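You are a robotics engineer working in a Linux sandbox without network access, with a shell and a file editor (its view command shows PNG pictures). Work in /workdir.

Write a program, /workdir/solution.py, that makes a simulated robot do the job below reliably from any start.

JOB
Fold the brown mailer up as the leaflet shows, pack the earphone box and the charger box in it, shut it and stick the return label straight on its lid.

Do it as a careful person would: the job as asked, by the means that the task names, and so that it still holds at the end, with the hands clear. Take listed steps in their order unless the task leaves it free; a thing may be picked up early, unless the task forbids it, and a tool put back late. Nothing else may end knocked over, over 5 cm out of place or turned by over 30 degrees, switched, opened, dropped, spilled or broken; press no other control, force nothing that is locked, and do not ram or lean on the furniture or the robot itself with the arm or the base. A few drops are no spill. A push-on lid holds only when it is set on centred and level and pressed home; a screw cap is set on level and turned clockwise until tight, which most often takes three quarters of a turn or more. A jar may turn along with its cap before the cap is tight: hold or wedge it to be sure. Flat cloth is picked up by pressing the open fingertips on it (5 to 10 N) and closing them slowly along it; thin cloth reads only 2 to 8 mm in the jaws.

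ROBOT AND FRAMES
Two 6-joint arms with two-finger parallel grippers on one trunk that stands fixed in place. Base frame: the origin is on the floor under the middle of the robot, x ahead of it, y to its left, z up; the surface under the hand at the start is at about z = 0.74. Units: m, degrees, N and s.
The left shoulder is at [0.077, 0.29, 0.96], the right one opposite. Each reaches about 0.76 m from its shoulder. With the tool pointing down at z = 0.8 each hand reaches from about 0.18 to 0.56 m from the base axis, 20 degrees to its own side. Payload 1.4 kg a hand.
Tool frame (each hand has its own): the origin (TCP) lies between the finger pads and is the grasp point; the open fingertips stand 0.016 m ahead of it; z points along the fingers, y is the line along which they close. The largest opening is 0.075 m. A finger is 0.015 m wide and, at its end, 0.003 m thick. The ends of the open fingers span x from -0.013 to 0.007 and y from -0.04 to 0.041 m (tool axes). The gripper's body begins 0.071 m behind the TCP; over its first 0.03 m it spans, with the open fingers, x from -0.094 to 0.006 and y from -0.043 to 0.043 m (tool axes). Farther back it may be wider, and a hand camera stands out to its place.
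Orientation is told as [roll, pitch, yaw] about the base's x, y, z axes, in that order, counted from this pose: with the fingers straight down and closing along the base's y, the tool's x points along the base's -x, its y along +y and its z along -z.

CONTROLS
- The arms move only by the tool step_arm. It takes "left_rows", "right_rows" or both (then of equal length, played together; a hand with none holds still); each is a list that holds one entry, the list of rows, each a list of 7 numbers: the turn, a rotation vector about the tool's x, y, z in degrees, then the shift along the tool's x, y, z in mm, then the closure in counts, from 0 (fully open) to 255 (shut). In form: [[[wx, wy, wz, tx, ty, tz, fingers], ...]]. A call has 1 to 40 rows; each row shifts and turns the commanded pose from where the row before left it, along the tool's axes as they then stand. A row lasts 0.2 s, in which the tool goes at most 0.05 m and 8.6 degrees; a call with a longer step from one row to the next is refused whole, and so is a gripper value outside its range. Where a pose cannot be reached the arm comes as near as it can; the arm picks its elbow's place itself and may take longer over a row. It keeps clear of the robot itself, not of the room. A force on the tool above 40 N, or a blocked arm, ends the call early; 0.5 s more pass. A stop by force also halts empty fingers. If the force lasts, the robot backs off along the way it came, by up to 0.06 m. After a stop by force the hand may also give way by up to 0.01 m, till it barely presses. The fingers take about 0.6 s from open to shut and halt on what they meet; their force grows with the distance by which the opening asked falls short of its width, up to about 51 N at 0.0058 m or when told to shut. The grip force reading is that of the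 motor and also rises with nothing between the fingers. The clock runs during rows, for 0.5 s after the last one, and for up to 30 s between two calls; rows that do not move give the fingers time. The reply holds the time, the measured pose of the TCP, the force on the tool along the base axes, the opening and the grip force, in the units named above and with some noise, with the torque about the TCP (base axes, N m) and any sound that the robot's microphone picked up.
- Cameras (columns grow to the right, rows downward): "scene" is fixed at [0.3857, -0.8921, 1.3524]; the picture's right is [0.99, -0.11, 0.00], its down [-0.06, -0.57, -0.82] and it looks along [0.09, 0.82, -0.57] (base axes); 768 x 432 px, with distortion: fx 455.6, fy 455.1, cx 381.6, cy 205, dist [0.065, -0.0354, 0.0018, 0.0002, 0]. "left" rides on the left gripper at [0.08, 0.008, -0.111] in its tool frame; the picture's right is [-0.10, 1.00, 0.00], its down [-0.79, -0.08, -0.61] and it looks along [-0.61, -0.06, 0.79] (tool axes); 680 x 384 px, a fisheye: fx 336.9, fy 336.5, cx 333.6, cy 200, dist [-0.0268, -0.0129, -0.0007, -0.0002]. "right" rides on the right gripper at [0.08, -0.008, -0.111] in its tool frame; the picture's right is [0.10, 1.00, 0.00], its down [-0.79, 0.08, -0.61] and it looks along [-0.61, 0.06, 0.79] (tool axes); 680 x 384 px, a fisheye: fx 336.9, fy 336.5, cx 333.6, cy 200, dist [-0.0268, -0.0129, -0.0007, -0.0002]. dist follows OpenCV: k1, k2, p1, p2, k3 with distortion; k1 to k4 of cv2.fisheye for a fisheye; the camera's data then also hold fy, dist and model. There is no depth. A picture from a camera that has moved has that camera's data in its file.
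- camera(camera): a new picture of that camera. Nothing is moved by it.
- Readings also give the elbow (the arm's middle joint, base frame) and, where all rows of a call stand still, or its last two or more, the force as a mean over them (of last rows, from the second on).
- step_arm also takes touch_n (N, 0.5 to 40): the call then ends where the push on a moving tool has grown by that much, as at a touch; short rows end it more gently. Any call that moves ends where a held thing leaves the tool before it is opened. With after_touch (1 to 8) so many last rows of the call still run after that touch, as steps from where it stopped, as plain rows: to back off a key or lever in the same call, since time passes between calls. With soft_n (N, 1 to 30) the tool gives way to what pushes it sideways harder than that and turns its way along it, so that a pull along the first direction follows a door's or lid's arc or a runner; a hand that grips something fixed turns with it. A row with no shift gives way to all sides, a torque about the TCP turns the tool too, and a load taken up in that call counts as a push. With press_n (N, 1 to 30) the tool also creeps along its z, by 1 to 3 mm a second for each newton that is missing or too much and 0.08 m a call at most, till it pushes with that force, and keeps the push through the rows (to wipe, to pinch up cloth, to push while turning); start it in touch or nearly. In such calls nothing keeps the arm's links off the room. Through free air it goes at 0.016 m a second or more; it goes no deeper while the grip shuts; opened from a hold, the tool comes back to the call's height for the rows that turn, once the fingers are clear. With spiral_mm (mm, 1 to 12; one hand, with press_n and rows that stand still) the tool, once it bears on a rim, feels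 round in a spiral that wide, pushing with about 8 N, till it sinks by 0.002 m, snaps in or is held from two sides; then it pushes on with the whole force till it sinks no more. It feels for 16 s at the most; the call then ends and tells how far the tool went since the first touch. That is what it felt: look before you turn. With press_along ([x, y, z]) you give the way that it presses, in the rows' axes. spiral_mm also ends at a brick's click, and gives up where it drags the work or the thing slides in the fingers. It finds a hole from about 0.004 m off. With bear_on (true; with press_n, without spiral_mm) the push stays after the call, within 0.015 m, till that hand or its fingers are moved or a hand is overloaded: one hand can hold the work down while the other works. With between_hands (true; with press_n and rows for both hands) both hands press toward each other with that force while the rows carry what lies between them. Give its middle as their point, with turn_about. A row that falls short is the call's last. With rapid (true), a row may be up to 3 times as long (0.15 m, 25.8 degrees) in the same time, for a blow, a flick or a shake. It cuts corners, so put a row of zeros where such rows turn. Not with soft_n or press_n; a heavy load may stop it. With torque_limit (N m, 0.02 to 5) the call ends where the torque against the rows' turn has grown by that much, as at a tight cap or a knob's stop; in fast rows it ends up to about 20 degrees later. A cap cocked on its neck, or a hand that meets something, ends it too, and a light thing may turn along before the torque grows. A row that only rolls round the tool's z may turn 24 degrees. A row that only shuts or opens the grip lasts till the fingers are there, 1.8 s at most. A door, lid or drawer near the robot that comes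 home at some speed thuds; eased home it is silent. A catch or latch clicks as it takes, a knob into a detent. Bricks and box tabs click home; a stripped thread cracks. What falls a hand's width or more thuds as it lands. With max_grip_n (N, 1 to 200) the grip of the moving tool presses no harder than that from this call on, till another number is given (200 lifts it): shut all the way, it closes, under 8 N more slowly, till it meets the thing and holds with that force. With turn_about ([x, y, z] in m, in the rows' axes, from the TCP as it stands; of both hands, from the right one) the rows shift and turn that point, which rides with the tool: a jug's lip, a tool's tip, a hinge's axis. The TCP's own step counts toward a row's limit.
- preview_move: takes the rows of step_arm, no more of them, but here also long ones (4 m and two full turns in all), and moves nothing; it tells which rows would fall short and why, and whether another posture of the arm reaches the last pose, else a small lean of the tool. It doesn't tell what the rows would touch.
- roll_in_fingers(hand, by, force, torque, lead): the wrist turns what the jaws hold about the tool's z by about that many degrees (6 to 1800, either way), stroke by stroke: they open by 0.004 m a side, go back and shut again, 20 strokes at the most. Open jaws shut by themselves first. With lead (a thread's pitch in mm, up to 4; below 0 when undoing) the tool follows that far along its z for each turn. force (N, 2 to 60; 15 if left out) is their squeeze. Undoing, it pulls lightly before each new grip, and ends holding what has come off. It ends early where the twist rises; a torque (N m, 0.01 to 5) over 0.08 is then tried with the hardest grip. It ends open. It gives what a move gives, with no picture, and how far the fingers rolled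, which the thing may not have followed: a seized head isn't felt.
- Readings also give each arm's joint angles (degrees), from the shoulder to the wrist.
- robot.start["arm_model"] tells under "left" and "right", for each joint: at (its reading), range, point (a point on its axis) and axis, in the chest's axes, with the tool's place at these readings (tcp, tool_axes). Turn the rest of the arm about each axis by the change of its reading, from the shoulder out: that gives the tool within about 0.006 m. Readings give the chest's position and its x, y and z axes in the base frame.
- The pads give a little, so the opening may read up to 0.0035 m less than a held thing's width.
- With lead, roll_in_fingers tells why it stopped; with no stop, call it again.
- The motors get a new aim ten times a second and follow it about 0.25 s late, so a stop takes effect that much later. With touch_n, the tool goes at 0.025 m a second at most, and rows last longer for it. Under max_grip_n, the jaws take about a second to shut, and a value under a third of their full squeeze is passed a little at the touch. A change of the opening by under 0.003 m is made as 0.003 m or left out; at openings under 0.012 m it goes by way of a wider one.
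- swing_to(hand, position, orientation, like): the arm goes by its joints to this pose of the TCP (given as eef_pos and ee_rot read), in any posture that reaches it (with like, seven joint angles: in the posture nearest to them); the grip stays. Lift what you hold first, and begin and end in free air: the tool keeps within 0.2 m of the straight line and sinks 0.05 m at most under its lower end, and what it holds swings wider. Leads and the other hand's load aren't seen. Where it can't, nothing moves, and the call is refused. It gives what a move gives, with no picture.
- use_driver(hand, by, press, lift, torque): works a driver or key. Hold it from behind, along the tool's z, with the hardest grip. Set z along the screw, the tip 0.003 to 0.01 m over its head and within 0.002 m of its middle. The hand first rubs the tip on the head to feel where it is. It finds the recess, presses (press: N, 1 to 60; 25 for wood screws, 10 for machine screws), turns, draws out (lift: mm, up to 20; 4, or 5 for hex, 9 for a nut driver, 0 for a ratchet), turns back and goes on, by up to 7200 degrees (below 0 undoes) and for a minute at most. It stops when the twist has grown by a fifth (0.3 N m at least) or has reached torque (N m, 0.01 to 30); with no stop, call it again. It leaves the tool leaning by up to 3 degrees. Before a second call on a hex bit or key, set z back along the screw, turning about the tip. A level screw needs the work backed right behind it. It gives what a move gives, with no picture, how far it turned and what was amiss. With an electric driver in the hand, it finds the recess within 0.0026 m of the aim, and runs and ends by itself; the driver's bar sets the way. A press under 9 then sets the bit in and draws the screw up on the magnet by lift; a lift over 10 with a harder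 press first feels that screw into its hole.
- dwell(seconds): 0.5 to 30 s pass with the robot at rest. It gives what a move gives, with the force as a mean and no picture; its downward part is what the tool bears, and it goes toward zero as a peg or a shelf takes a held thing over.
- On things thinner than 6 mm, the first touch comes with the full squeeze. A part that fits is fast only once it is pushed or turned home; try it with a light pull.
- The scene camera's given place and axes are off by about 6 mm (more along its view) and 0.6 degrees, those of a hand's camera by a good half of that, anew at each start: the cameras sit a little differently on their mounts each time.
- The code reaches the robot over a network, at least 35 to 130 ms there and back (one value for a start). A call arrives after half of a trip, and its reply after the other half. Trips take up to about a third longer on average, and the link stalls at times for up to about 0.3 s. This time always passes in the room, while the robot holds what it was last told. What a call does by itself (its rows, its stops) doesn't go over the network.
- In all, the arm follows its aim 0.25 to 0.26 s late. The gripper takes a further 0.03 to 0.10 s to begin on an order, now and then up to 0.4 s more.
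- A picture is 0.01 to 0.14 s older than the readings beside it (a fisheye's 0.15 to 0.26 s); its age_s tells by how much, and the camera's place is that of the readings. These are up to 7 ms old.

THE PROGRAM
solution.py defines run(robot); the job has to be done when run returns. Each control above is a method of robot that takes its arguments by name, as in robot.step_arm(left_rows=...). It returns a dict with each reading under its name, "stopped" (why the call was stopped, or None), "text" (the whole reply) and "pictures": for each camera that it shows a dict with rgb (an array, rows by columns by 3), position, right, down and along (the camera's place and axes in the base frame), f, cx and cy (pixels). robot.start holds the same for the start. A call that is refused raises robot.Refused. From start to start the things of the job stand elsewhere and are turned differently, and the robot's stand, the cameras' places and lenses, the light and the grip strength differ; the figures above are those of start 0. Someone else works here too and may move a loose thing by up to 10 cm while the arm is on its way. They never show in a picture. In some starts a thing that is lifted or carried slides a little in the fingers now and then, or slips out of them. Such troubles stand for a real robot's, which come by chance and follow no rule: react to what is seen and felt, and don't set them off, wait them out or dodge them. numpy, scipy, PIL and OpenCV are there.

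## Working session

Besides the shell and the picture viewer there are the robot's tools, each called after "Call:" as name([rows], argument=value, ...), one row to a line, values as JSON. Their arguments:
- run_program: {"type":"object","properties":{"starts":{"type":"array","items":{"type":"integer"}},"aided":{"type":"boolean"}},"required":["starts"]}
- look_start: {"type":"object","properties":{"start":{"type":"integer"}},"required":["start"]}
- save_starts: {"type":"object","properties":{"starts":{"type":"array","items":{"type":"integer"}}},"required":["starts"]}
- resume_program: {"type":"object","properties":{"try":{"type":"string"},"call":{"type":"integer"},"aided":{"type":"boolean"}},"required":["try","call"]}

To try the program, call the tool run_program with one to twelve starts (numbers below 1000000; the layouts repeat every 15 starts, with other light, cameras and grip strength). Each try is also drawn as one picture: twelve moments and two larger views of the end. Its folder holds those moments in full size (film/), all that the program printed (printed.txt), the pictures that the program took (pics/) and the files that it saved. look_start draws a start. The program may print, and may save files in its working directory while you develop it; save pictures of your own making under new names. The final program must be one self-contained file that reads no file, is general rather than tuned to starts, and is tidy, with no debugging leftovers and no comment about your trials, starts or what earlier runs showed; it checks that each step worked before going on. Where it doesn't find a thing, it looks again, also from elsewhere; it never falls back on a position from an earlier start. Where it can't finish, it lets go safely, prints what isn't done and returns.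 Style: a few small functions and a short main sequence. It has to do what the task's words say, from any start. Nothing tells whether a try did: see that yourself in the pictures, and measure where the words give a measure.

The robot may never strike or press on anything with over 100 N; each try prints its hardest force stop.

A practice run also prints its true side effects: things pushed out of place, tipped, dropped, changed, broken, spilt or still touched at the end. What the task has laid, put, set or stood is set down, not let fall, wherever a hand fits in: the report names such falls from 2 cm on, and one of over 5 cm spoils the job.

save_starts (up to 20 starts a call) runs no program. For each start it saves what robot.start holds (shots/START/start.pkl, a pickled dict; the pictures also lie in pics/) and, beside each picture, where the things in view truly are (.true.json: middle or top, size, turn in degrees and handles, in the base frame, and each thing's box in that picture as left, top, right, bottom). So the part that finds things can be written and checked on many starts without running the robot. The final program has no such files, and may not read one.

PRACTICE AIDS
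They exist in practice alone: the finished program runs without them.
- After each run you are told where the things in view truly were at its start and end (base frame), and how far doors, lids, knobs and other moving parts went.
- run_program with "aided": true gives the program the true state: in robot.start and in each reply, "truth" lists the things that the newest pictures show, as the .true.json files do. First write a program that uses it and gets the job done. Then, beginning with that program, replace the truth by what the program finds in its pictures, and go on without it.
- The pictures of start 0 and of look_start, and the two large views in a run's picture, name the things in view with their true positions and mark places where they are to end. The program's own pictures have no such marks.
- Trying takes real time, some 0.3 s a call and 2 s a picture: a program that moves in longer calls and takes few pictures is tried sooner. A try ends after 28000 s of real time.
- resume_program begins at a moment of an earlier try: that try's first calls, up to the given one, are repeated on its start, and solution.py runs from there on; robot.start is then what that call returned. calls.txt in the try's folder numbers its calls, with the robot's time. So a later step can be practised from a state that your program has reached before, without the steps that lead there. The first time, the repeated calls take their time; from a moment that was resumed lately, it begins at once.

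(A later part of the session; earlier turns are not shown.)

```bash
cd /workdir; ls; wc -l *.py
```

```text
__pycache__
clear.py
core.py
dev.py
ikt.py
job.py
model.py
mont.py
old
ops.py
p.sh
pics
plan.py
runs
search.py
see.py
shots
solution.py
st.py
start0
state
t1.py
t2.py
t3.py
t4.py
t5.py
t6.py
t7.py
t8.py
top.py
tt.py
    55 clear.py
   292 core.py
    67 dev.py
    14 ikt.py
   206 job.py
   139 model.py
    17 mont.py
   365 ops.py
   303 plan.py
    35 search.py
   146 see.py
    46 solution.py
    18 st.py
    17 t1.py
     5 t2.py
    21 t3.py
    23 t4.py
    13 t5.py
    12 t6.py
    13 t7.py
    13 t8.py
    23 top.py
    20 tt.py
  1863 total
```

```bash
cd /workdir; cat core.py
```

```text
import cv2
import numpy as np
from scipy.optimize import least_squares
from scipy.spatial import cKDTree
from scipy.spatial.transform import Rotation

TABLE = 0.74
CARD = 0.003
MM = 0.001
DOWN = np.diag([-1.0, 1.0, -1.0])
FRICTION = np.radians([.25, .68, .55, .35, .42, .36])
STIFFNESS = np.array([80, 80, 80, 10, 10, 10.])
EFFORT = np.array([4, 5, 4, 2, 2, 1.2]) / STIFFNESS
SAG = np.radians([0, .05, .22, .45, .1, .1])
NATURAL = np.array([[0, -1, 0], [-1, 0, 0], [0, 0, -1.]])
OPEN, SHUT = 0, 255


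class Failed(Exception):
    pass


# ---------------------------------------------------------------- geometry

def turn(vector):
    return cv2.Rodrigues(np.asarray(vector, float))[0]


def turn_of(R):
    return Rotation.from_matrix(R[:3, :3]).as_rotvec()


def rx(deg):
    return turn([np.radians(deg), 0, 0])


def ry(deg):
    return turn([0, np.radians(deg), 0])


def rz(deg):
    return turn([0, 0, np.radians(deg)])


def pose(R=np.eye(3), p=(0, 0, 0)):
    M = np.eye(4)
    M[:3, :3], M[:3, 3] = R, p
    return M


def hinged(R, point):
    """A turn about a point that is given in mm."""
    return pose(R, (np.eye(3) - R) @ point * MM)


def inv(M):
    return pose(M[:3, :3].T, -M[:3, :3].T @ M[:3, 3])


def apply(M, points):
    return np.asarray(points, float) @ M[:3, :3].T + M[:3, 3]


def nudge(M, six):
    return M @ pose(turn(six[3:]), six[:3])


def blend(A, B, t):
    return pose(turn(turn_of(B @ inv(A)) * t) @ A[:3, :3], A[:3, 3] + (B[:3, 3] - A[:3, 3]) * t)


def unit(v):
    v = np.asarray(v, float)
    return v / np.linalg.norm(v, axis=-1, keepdims=True)


def frame(columns):
    U, _, V = np.linalg.svd(np.array(columns, float).T)
    return U @ V


def heading(M):
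    return np.degrees(np.arctan2(M[1, 0], M[0, 0]))


def wrap(deg, period=360):
    return (deg + period / 2) % period - period / 2


# ---------------------------------------------------------------- arms

def hand_points(opening=60):
    """Points on the gripper, its camera and the wrist, in the tool's frame."""
    finger = [(6, 3, 16), (-6, 3, 16), (6, 7, -2), (-23, 6, -2), (6, 13, -22), (-45, 14, -25), (6, 24, -50), (-100, 6, -50)]
    rest = [(6, 45, -80), (-47, 45, -80), (-100, 45, -80), (45, 8, -103), (85, 20, -98), (85, 20, -124), (-44, 30, -150), (-14, 15, -210), (-74, 15, -210)]
    return MM * np.array([(x, side * y, z) for x, y, z in [(x, y + opening / 2, z) for x, y, z in finger] + rest for side in (-1, 1)])


class Arm:
    """Kinematics of one arm, with the calibration from read to true joint angles."""

    def __init__(self, start, side):
        model, real = start['arm_model'][side], [0, 1, 3, 4, 5, 6]
        chest = np.array(start['chest position'])
        self.side = side
        self.sign = 1 if side == 'left' else -1
        self.q0 = np.radians(model['at'])[real]
        self.range = np.radians(model['range'])[real]
        self.points = np.array(model['point'])[real] + chest
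        self.axes = unit(np.array(model['axis'])[real])
        self.tool = pose(frame(model['tool_axes']), model['tcp'] + chest)
        self.offset = np.zeros(6)
        self.grip, self.unsure = OPEN, False
        self.q = self.q0
        self.read(start)
        self.mount = self.given_mount = inv(self.reading) @ camera_pose(start['pictures'][side])
        self.take_up()

    def chain(self, q):
        M, axes, points = np.eye(4), [], []
        for axis, point, angle in zip(self.axes, self.points, q - self.q0):
            axes.append(M[:3, :3] @ axis)
            points.append(apply(M, point))
            R = turn(axis * angle)
            M = M @ pose(R, point - R @ point)
        return M @ self.tool, np.array(axes), np.array(points)

    def fk(self, q):
        return self.chain(q)[0]

    def ik(self, M, q, bias=0.0, margin=.025):
        """Joint angles near q for the tool pose M, and the error that is left (m); the place counts before the turn."""
        weight = np.array([1, 1, 1, .05, .05, .05])
        low, high = self.range[:, 0] + bias + margin, self.range[:, 1] + bias - margin
        q = np.clip(q, low, high)
        for _ in range(40):
            F, axes, points = self.chain(q)
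            error = np.r_[M[:3, 3] - F[:3, 3], turn_of(M @ inv(F))] * weight
            J = np.vstack([np.cross(axes, F[:3, 3] - points).T, axes.T]) * weight[:, None]
            for _ in range(2):
                step = np.linalg.solve(J.T @ J + (1e-6 + error @ error) * np.eye(6), J.T @ error)
                J[:, (q <= low) & (step < 0) | (q >= high) & (step > 0)] = 0
            if np.abs(step).max() < 5e-5:
                break
            q = np.clip(q + step * min(1, .5 / np.abs(step).max()), low, high)
        return q, np.linalg.norm(error)

    def bias(self, q):
        """True less read joint angles: the offsets, and the sag under the arm's own weight."""
        F, axes, p = self.chain(q)
        loads = [((p[1] + p[2]) / 2, 14, 2), ((p[2] + p[3]) / 2, 10, 3), (p[4], 4.5, 4), ((2 * p[5] + F[:3, 3]) / 3, 9, 6)]
        torque = sum((np.cross(at - p, [0, 0, -weight]) * axes).sum(1) * (np.arange(6) < n) for at, weight, n in loads)
        return self.offset + SAG * torque

    def read(self, reply):
        R = Rotation.from_euler('xyz', reply[self.side + '_ee_rot'], degrees=True).as_matrix() @ DOWN
        self.reading = pose(R, reply[self.side + '_eef_pos'])
        self.q = self.ik(self.reading, np.radians(reply[self.side + '_joint angles'])[[0, 1, 3, 4, 5, 6]], margin=-.1)[0]
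        self.opening = reply[self.side + '_opening']
        self.force = np.array(reply[self.side + '_contact_force'])
        self.torque = np.array(reply[self.side + '_ft_torque'])

    def take_up(self):
        """Goes on from where the arm stands, after its commanded pose was set to that."""
        self.aim, self.wanted = self.reading, self.q
        self.lead, self.push, self.extra = np.zeros((3, 6))

    def deflection(self, q, wrench, point):
        """How far the joints give under a force and torque at this point of the tool."""
        F, axes, points = self.chain(q)
        return (np.cross(axes, apply(F, point) - points) @ wrench[:3] + axes @ wrench[3:]) / STIFFNESS

    def guess_aim(self):
        """Reckons the commanded pose from the motors' load, after a row fell short."""
        self.aim = self.fk(self.q - self.deflection(self.q, np.r_[self.force, self.torque], (0, 0, 0)))
        self.unsure = True

    @property
    def now(self):
        return self.fk(self.q + self.bias(self.q))

    @property
    def goal(self):
        return self.fk(self.wanted + self.bias(self.wanted))

    def room(self, M):
        """How far (about, in mm) each of these tool poses keeps from the joints' limits, full stretch and the trunk."""
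        x, z = M[..., :3, 0], M[..., :3, 2]
        wrist = M[..., :3, 3] - .1663 * z - .044 * x - (*self.points[0, :2], self.points[1, 2])
        way = np.arctan2(wrist[..., 1], wrist[..., 0])
        (x0, x1), (z0, z1) = [(v[..., 0] * np.cos(way) + v[..., 1] * np.sin(way), v[..., 1] * np.cos(way) - v[..., 0] * np.sin(way)) for v in (x, z)]
        tilt = np.arctan2(z0, z[..., 2])
        out, up = np.hypot(wrist[..., 0], wrist[..., 1]) - .02 - .074 * np.sin(tilt), wrist[..., 2] - .074 * np.cos(tilt)
        bend = np.arccos(np.clip((out ** 2 + up ** 2 - .1333) / .1332, -1, 1))
        q2, q3, q5 = np.arctan2(out, up) - np.arctan2(np.sin(bend), 1.047 + np.cos(bend)), bend + .24, np.arccos(-self.sign * z1)
        q = np.stack([-self.sign * way, q2, q3, wrap(tilt - q2 - q3, 2 * np.pi), q5,
                      np.arctan2(-self.sign * x1, (x0 * np.cos(tilt) - x[..., 2] * np.sin(tilt)) * np.sin(q5))], -1) - self.offset
        joints = np.degrees(np.minimum(q - self.range[:, 0], self.range[:, 1] - q)).min(-1)
        ahead, height = (M[..., i, :3] @ hand_points().T + M[..., i, 3:] for i in (0, 2))
        trunk = np.maximum(ahead - .178, np.minimum(ahead - .14, height - .865)).min(-1)
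        self.parts = q, 2 * (joints - 2), (.511 - np.hypot(out, up)) / MM, trunk / MM  #dev
        return np.minimum(2 * (joints - 2), np.minimum(.511 - np.hypot(out, up), trunk) / MM)

    def advance(self, M, push):
        """The step of the command that takes the tool to the true pose M, pushing with that force.

        Each joint is led by its friction."""
        bias = self.bias(self.wanted)
        q, self.shortfall = self.ik(M, self.wanted + bias, bias)
        q = q - bias
        self.lead = np.clip(self.lead + 4 * (q - self.wanted), -FRICTION, FRICTION)
        load = self.deflection(q, push, (0, 0, .016))
        aim = self.fk(np.clip(q + self.lead + load + self.extra, self.range[:, 0] + .01, self.range[:, 1] - .01))
        step = inv(self.aim) @ aim
        self.aim, self.wanted, self.push = aim, q, push
        return step

    def rows(self, step, parts):
        poses = [blend(np.eye(4), step, i / parts) for i in range(parts + 1)]
        steps = [inv(A) @ B for A, B in zip(poses, poses[1:])]
        return [[*np.degrees(turn_of(S)).tolist(), *(S[:3, 3] / MM).tolist(), self.grip] for S in steps]


# ---------------------------------------------------------------- cameras

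def camera_pose(picture):
    return pose(frame([picture['right'], picture['down'], picture['along']]), picture['position'])


def project(picture, camera, points):
    x, y, z = apply(inv(camera), np.atleast_2d(points)).T
    k = picture['dist']
    if picture['model'] == 'fisheye':
        r = np.hypot(x, y) + 1e-12
        angle = np.arctan2(r, z)
        a2 = np.minimum(angle, 1.4) ** 2
        scale = angle * (1 + a2 * (k[0] + a2 * (k[1] + a2 * (k[2] + a2 * k[3])))) / r
        x, y = x * scale, y * scale
    else:
        x, y = x / np.maximum(z, 1e-3), y / np.maximum(z, 1e-3)
        r2 = np.minimum(x * x + y * y, 1.5)
        scale = 1 + r2 * (k[0] + r2 * (k[1] + r2 * k[4]))
        x, y = (x * scale + 2 * k[2] * x * y + k[3] * (r2 + 2 * x * x),
                y * scale + 2 * k[3] * x * y + k[2] * (r2 + 2 * y * y))
    return np.c_[picture['f'] * x + picture['cx'], picture['fy'] * y + picture['cy']]


def rays(picture, camera, pixels):
    K = np.array([[picture['f'], 0, picture['cx']], [0, picture['fy'], picture['cy']], [0, 0, 1]])
    undo = cv2.fisheye.undistortPoints if picture['model'] == 'fisheye' else cv2.undistortPoints
    xy = undo(np.asarray(pixels, float).reshape(-1, 1, 2), K, np.array(picture['dist'], float)).reshape(-1, 2)
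    return unit(np.c_[xy, np.ones(len(xy))] @ camera[:3, :3].T)


def on_level(picture, camera, pixels, z):
    v = rays(picture, camera, pixels)
    return camera[:3, 3] + v * ((z - camera[2, 3]) / v[:, 2:])


def sample(image, pixels):
    pixels = pixels.astype(np.float32)
    return cv2.remap(image, pixels[..., 0], pixels[..., 1], cv2.INTER_LINEAR, borderValue=(np.nan,) * 3)


def mount_shift(pictures, arm):
    """How far the hand camera sits from its given place, from where the open fingertips show against a light ground."""
    picture, zoom, tips = pictures[0], 6, []
    greys = np.sort([p['raw'].mean(2, dtype=np.float32) for p in pictures], 0)
    grey = cv2.GaussianBlur(greys[-3:].mean(0), (0, 0), .5)
    for side in (-1, 1):
        u, v = project(picture, arm.given_mount, [.0065, side * .0385, .015])[0].astype(int) - (35, 30)
        patch = cv2.resize(grey[v:v + 70, u:u + 70], None, fx=zoom, fy=zoom, interpolation=cv2.INTER_CUBIC)
        dark = patch < (np.percentile(patch, 3) + np.median(patch)) / 2
        _, labels, stats, _ = cv2.connectedComponentsWithStats(dark.astype(np.uint8))
        rows, columns = np.nonzero(labels == 1 + stats[1:, 4].argmax())
        top = np.array([columns[rows < rows.min() + 3 * zoom].mean(), rows.min()])
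        tips.append((top + .5) / zoom - .5 + (u, v))
    a, b = rays(picture, arm.given_mount, tips)
    depth = np.linalg.lstsq(np.c_[-a, b], [0, .0782, 0], rcond=None)[0]
    return (.0065, 0, .015) - arm.given_mount[:3, 3] - (a * depth[0] + b * depth[1]) / 2


def hidden(picture, arm):
    """The pixels of a hand camera that show its own gripper or lie outside its lens."""
    mask = np.ones(picture['rgb'].shape[:2], np.uint8)
    cv2.circle(mask, (int(picture['cx']), int(picture['cy'])), 355, 0, -1)
    half, outline = arm.opening / 2 / MM, [(6.5, 0, 16), (6.5, 3, 16), (6.5, 27, -50), (-50, 16, -31), (-6, 0, 16), (-100, 0, -50), (6.5, 0, -67)]
    parts = [[(x, side * (half + y), z) for x, y, z in outline] for side in (-1, 1)]
    parts.append([(x, y, z) for x in (-94, 6) for y in (-48, 48) for z in (-60, -80)])
    for part in parts:
        cv2.fillPoly(mask, [cv2.convexHull(project(picture, arm.mount, np.array(part) * MM).astype(np.int32))], 1)
    return cv2.dilate(mask, np.ones((7, 7))) > 0
```

```bash
cd /workdir; cat model.py see.py
```

```text
from core import *

# ---------------------------------------------------------------- the mailer
# Its frame: X to the right, Y from the front wall to the lid, Z up from the table; lengths in mm.


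def both_halves(half):
    return half + [(-x, y) for x, y in half[::-1] if x]


def make_panels():
    """Each panel of the flat blank: its parent, the way it extends, its crease's place, its outline."""
    panels = {
        'base': (None, (0, 0), 0, both_halves([(93.3, -56.5), (93.3, 56.5)])),
        'front': ('base', (0, -1), 56.5, both_halves([(0, -112.5), (7, -115.5), (10, -123), (90, -123), (90, -56.5)])),
        'back': ('base', (0, 1), 56.5, both_halves([(90, 56.5), (90, 123.5)])),
        'lid': ('back', (0, 1), 123.5, both_halves([(82.5, 123.5), (82.5, 233.5)])),
        'flap': ('lid', (0, 1), 233.5, both_halves([(77, 233.5), (77, 275), (74, 285), (67, 292), (57, 294.5)]))}
    ear = [(90, 59.5), (138, 59.5), (141, 62.5), (141, 105.5), (116, 120), (90, 120.5)]
    inner = [(167.1, 53.5), (230.5, 50.7), (230.5, 40), (233.5, 39), (233.5, 21), (230.5, 20)]
    for side, sign in (('right', 1), ('left', -1)):
        for name, parent, crease, outline in (
                ('front ear', 'front', 90, [(x, -y) for x, y in ear]),
                ('back ear', 'back', 90, ear),
                ('outer', 'base', 93.3, [(93.3, -58), (160.3, -57.7), (160.3, 57.7), (93.3, 58)]),
                ('top', side + ' outer', 160.3, [(160.3, -53.5), (167.1, -53.5), (167.1, 53.5), (160.3, 53.5)]),
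                ('inner', side + ' top', 167.1, inner + [(x, -y) for x, y in inner[::-1]]),
                ('wing', 'lid', 82.3, [(82.3, 127), (102, 133.3), (122, 150), (139, 173), (139, 206), (82.3, 226)])):
            panels[side + ' ' + name] = (parent, (sign, 0), crease, [(sign * x, y) for x, y in outline])
    return panels


def make_rim():
    """Points along all outlines: the panel's number, the point, and the outline's direction there."""
    owner, points, along = [], [], []
    for number, (*_, outline) in enumerate(PANELS.values()):
        for a, b in zip(np.array(outline), np.roll(outline, -1, 0)):
            count = int(np.ceil(np.linalg.norm(b - a) / 5))
            for t in (np.arange(count) + .5) / count:
                owner.append(number)
                points.append([*(a + (b - a) * t) * MM, 0])
                along.append([*unit(b - a), 0])
    return np.array(owner), np.array(points), np.array(along)


PANELS = make_panels()
OWNER, RIM, ALONG = make_rim()


def fold(angles):
    """Where each panel goes when the creases stand at these angles."""
    places = {}
    for name, (parent, way, crease, _) in PANELS.items():
        R = turn(np.radians(angles.get(name, 0)) * np.array([way[1], -way[0], 0]))
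        point = np.array([way[0] * crease * MM, way[1] * crease * MM, CARD / 2])
        places[name] = places.get(parent, np.eye(4)) @ pose(R, point - R @ point)
    return places


def carry(angles, owner, points):
    M = np.array(list(fold(angles).values()))[owner]
    return np.einsum('nij,nj->ni', M[:, :3, :3], points) + M[:, :3, 3]


def silhouette(picture, camera, angles):
    """The rim points that bound the mailer in the picture: owners, flat points, pixels and outward normals."""
    owner, points = np.r_[OWNER, OWNER], np.r_[RIM, RIM + (0, 0, CARD)]
    pixels = project(picture, camera, carry(angles, owner, points))
    ahead = project(picture, camera, carry(angles, owner, points + np.r_[ALONG, ALONG] * MM))
    normals = unit(ahead - pixels + 1e-9)[:, ::-1] * (1, -1)
    zoom = 2
    mask = np.zeros(np.array(picture['rgb'].shape[:2]) * zoom, np.uint8)
    for number in range(len(PANELS)):
        low, high = np.rint(pixels[owner == number] * zoom * 8).clip(-1e5, 1e5).astype(np.int32).reshape(2, -1, 2)
        for polygon in (low, high, (low + high) // 2):
            cv2.fillPoly(mask, [polygon], 1, shift=3)
        for a, b in zip(low, high):
            cv2.line(mask, a, b, 1, 1, shift=3)
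    mask = cv2.morphologyEx(mask, cv2.MORPH_CLOSE, np.ones((9, 9))).astype(np.float32)
    across = sample(mask, (pixels[:, None] + normals[:, None] * np.array([-4, -1.2, 1.2, 4])[:, None]) * zoom)
    normals *= np.where(across[:, :1] > across[:, 3:], 1, -1)
    keep = (np.minimum(across[:, :2].sum(1), across[:, 2:].sum(1)) < .3) & (np.abs(across[:, 0] - across[:, 3]) > .9)
    keep &= ((pixels - np.roll(pixels, len(RIM), 0)) * normals).sum(1) >= 0
    return owner[keep], points[keep], pixels[keep], normals[keep]


def brownness(rgb):
    return (rgb[..., 0] - rgb[..., 2]) / (rgb.sum(-1) + .15)


def card_edges(brown, bright, pixels, normals, reach):
    """How far along each normal the card ends, and whether such an end was found."""
    steps = np.arange(-reach - 3, reach + 3.01, .5)
    line = pixels[:, None] + normals[:, None] * steps[:, None]
    w, v = sample(brown, line), sample(bright, line)
    drop = np.nan_to_num(w[:, 4:-8] - w[:, 8:-4]) * (v[:, 12:] > .5 * v[:, :-12]) * (w[:, :-12] > .08) * (w[:, 12:] < .075)
    i, k = np.arange(len(pixels)), drop.argmax(1).clip(1, drop.shape[1] - 2)
    a, b, c = drop[i, k - 1], drop[i, k], drop[i, k + 1]
    return steps[6:-6][k] + .25 * (a - c) / np.minimum(a - 2 * b + c, -1e-6), (b > .04) & (b >= np.maximum(a, c))


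def track(picture, camera, angles, loose, sway, slide, reaches):
    """Fits the card's edges in the picture, given the camera's pose in the mailer's frame.

    The camera may be off by sway (mm, degrees), the mailer may have slid on the table by slide (mm, degrees)
    and the loose creases may be off by so many degrees. Gives the camera's pose, the mailer's slide,
    the creases' angles, and the number of edge points that fit."""
    rgb = cv2.GaussianBlur(picture['rgb'], (0, 0), .7)
    brown, bright = brownness(rgb), rgb.mean(2)
    spread = np.r_[[sway[0] * MM] * 3, [np.radians(sway[1])] * 3, [slide[0] * MM] * 2, np.radians([slide[1], *loose.values()])]
    x, count, share = np.zeros(len(spread)), 0, 0

    def state(x):
        slid = pose(turn((0, 0, x[8])), (x[6], x[7], 0))
        turned = {name: angles.get(name, 0) + np.degrees(a) for name, a in zip(loose, x[9:])}
        return inv(slid) @ nudge(camera, x[:6]), slid, {**angles, **turned}

    for reach in reaches:
        owner, points, pixels, normals = silhouette(picture, *state(x)[::2])
        if len(owner) < 20:
            break
        shift, found = card_edges(brown, bright, pixels, normals, reach)
        target = pixels + normals * shift[:, None]

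        def miss(x):
            C, _, A = state(x)
            return ((project(picture, C, carry(A, owner, points)) - target) * normals).sum(1)

        J = (np.array([miss(x + 1e-5 * e) for e in np.eye(len(x))]) - miss(x)).T / 1e-5
        prior = np.diag((max(1.5, reach / 2) / spread) ** 2)
        for _ in range(4):
            r = miss(x)
            weight = found / (1 + (r / max(.7, reach / 5)) ** 2)
            x = x - np.linalg.solve(J.T @ (J * weight[:, None]) + prior, J.T @ (weight * r) + prior @ x)
        count = int((found & (np.abs(miss(x)) < 1)).sum())
        share = count / max(1, np.isfinite(sample(brown, pixels[:, None])).sum())
        track.info = owner, pixels, normals, found, miss(x)
    track.share = share
    return (*state(x), count, share)
from model import *

# ---------------------------------------------------------------- finding things
BOXES = {'earphone box': (50, 88, 18), 'charger box': (46, 80, 20)}
LABEL = (60, 85, 75)
WORKPLACE = (.1, -.65), (.95, .5)


def from_above(picture, height, corners, cell):
    """The picture laid out on a level this many mm over the table: the cells' places and colours."""
    xs, ys = (np.arange(a, b, cell * MM) for a, b in zip(*corners))
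    grid = np.stack(np.meshgrid(xs, ys, [TABLE + height * MM], indexing='ij'), -1)[:, :, 0]
    pixels = project(picture, picture['pose'], grid.reshape(-1, 3)).reshape(len(xs), len(ys), 2)
    return grid, sample(picture['rgb'], pixels)


def table_colour(picture):
    """The colour in which this camera shows the bare table, the bluest of the large light surfaces."""
    rgb = cv2.GaussianBlur(picture['rgb'].astype(np.float32), (0, 0), 2)
    seen = from_above({**picture, 'rgb': rgb, 'pose': camera_pose(picture)}, 0, ((.34, -.38), (.64, .15)), 5)[1].reshape(-1, 3)
    seen = seen[np.isfinite(seen[:, 0])]
    seen = seen if len(seen) > 500 else rgb[::8, ::8].reshape(-1, 3)
    seen = seen[seen.sum(1) > .55 * np.percentile(seen.sum(1), 90)]
    seen = seen[np.abs(brownness(seen) - np.percentile(brownness(seen), 12)) < .03]
    return (np.median(seen / seen.sum(1, keepdims=True), 0) * np.percentile(seen.sum(1), 70)).astype(np.float32)


def likeness(name, rgb, cell):
    """How much each cell looks like the thing, from -1 to 1; 0 where nothing can be told."""
    def shaped(image, how, size):
        return cv2.morphologyEx(np.nan_to_num(image, nan=-1), how, np.ones((size // cell | 1,) * 2))

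    r, g, b = np.moveaxis(rgb / (rgb.sum(-1, keepdims=True) + .1), -1, 0)
    bright = rgb.mean(-1)
    if name == 'mailer':
        like = np.minimum(r - b - .08, .3 - r + b) * 30 * (bright > .3)
    elif name == 'label':
        like = shaped(np.minimum((bright - .65) * 4, (.12 - np.abs(r - b)) * 20), cv2.MORPH_CLOSE, 4)
        like *= shaped(bright, cv2.MORPH_OPEN, 22) < .6
    else:
        like = np.minimum(g - r - .07, .12 - np.abs(g - b)) * 25 if name == 'earphone box' else np.minimum(r - b - .26, r - g - .16) * 25
        like = shaped(like, cv2.MORPH_CLOSE, 14)
    return np.where(np.isfinite(bright), like.clip(-1, 1), 0).astype(np.float32)


def match(grid, image, outlines, yaws, ring):
    """The score and the pose at which the outlines (mm, by yaw) hold the most of the image, and a ring round them the least."""
    cell, best = (grid[1, 0, 0] - grid[0, 0, 0]) / MM, (-1, None)
    for yaw in yaws:
        polygons = outlines(yaw)
        half = int((max(np.abs(p).max() for p in polygons) + ring) / cell) + 1
        inside = np.zeros((2 * half + 1,) * 2, np.uint8)
        for p in polygons:
            cv2.fillPoly(inside, [np.rint((p[:, ::-1] / cell + half) * 16).astype(np.int32)], 1, shift=4)
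        around = (cv2.distanceTransform(1 - inside, cv2.DIST_L2, 3) * cell <= ring) - inside
        stencil = np.float32(inside - 1. * around)
        fit = cv2.filter2D(image, -1, stencil / np.abs(stencil).sum(), borderType=cv2.BORDER_CONSTANT)
        if fit.max() > best[0]:
            best = fit.max(), pose(rz(yaw), (*grid.reshape(-1, 3)[fit.argmax(), :2], TABLE))
    return best


def rectangle(width, length, z=0):
    return np.array([(x * width / 2, y * length / 2, z) for x, y in ((1, 1), (1, -1), (-1, -1), (-1, 1))])


def cast(picture, place, points, height):
    """Where the camera sees points (mm, from this place on the table) on a level of this height."""
    eye = (picture['pose'] - place)[:3, 3] / MM
    return (eye + (points - eye) * (eye[2] - height) / np.maximum(eye[2] - points[:, 2:], .3 * eye[2]))[:, :2]


def find_mailer(picture, angles, near=None):
    """The score and the pose of the mailer: anywhere, or turned about like this pose."""
    grid, rgb = from_above(picture, 0, ((0, -.75), (.95, .45)), 6)
    panels = [apply(M, np.pad(PANELS[name][3], ((0, 0), (0, 1))) * MM) / MM for name, M in fold(angles).items()]
    yaws = range(0, 360, 4) if near is None else heading(near) + np.arange(-24, 25, 3)
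    for _ in range(1 + bool(angles)):
        place = pose(p=(.4, -.15, TABLE)) if near is None else near
        score, near = match(grid, likeness('mailer', rgb, 6), lambda yaw: [cast(picture, place, p @ rz(yaw).T, 0) for p in panels], yaws, 25)
    return score, near


def find(picture, name, corners=WORKPLACE):
    """The score and the pose of a small box or of the label; its Y runs along the thing, away from the robot."""
    width, length, height = BOXES.get(name, LABEL)
    grid, rgb = from_above(picture, height, corners, 3)
    _, found = match(grid, likeness(name, rgb, 3), lambda yaw: [(rectangle(width, length) @ rz(yaw).T)[:, :2]], range(-180, 0, 9), 15)
    body = np.r_[rectangle(width, length, height), rectangle(width, length, 0 if name in BOXES else height)]

    def silhouette(yaw):
        return [cv2.convexHull(np.float32(cast(picture, found, body @ rz(yaw).T, height)))[:, 0]]

    grid, rgb = from_above(picture, height, (found[:2, 3] - .09, found[:2, 3] + .09), 1)
    return match(grid, likeness(name, rgb, 1), silhouette, heading(found) + np.arange(-10, 11), 12)


def find_edge(pictures, outward, span, turns):
    """The frame, with X outward, of the nearest long straight line where the bare table ends; None if there is none."""
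    found = []
    for yaw in outward + np.array(turns):
        F = pose(rz(yaw), (.47, -.1, 0))
        votes = 0
        for picture in pictures:
            grid, rgb = from_above({**picture, 'pose': inv(F) @ picture['pose']}, 0, ((span[0] - .02, -.25), (span[1], .25)), 3)
            rgb = cv2.blur(rgb, (3, 1))
            inner, outer = rgb[:-4], rgb[4:]
            bare = (np.abs(brownness(inner)) < .025) & (inner.mean(-1) > .55)
            darker = outer.mean(-1) < .75 * inner.mean(-1) if outward else False
            other = (brownness(outer) - brownness(inner) > .028) & (brownness(outer) < (.4 if outward == 90 else .09)) if outward in (0, 90) else False
            votes = votes + (bare & (darker | other))
        share = np.convolve(np.minimum(votes, 1).mean(1), np.ones(3) / 3, 'same')
        found += [(s, d, F @ pose(p=(d, 0, TABLE))) for s, d in zip(share, grid[2:-2, 0, 0])]
    top = max(s for s, *_ in found)
    first = min(d for s, d, _ in found if s >= .6 * top)
    find_edge.top = top  #dev
    return max((f for f in found if f[1] < first + .03), key=lambda f: f[0])[2] if top > .2 else None


def outside(place, points, low, high):
    """How far (mm) the points are outside a block that spans from low to high in this frame."""
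    local = apply(inv(place), points) / MM
    beyond = np.maximum(low - local, local - high)
    return np.linalg.norm(np.maximum(beyond, 0), axis=-1) + np.minimum(beyond.max(-1), 0)


class Site:
    """The table's edges and the things that stand on it."""

    def __init__(self):
        self.things, self.edges = {}, {}

    def support(self, points):
        """How far (mm) the points are from dropping off the table."""
        return np.min([-apply(inv(F), points)[..., 0] for name, F in self.edges.items() if name != 'leaflet'], 0) / MM

    def clearance(self, points, boxes=(), feeder=True):
        """How far (mm) the points keep from the leaflet, the label feeder and these small boxes."""
        ahead, _, up = np.moveaxis(apply(inv(self.edges['leaflet']), points) / MM, -1, 0)
        gaps = [.45 * up - ahead]
        if feeder:
            gaps += [outside(self.things['label'], points, *block) for block in (((-60, -19, -200), (60, 99, 75)), ((-30, -43, 65), (30, 0, 80)))]
        for name in boxes:
            width, length, height = BOXES[name]
            gaps.append(outside(self.things[name], points, (-width / 2, -length / 2, -200), (width / 2, length / 2, height)))
        return np.min(gaps, 0)
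```

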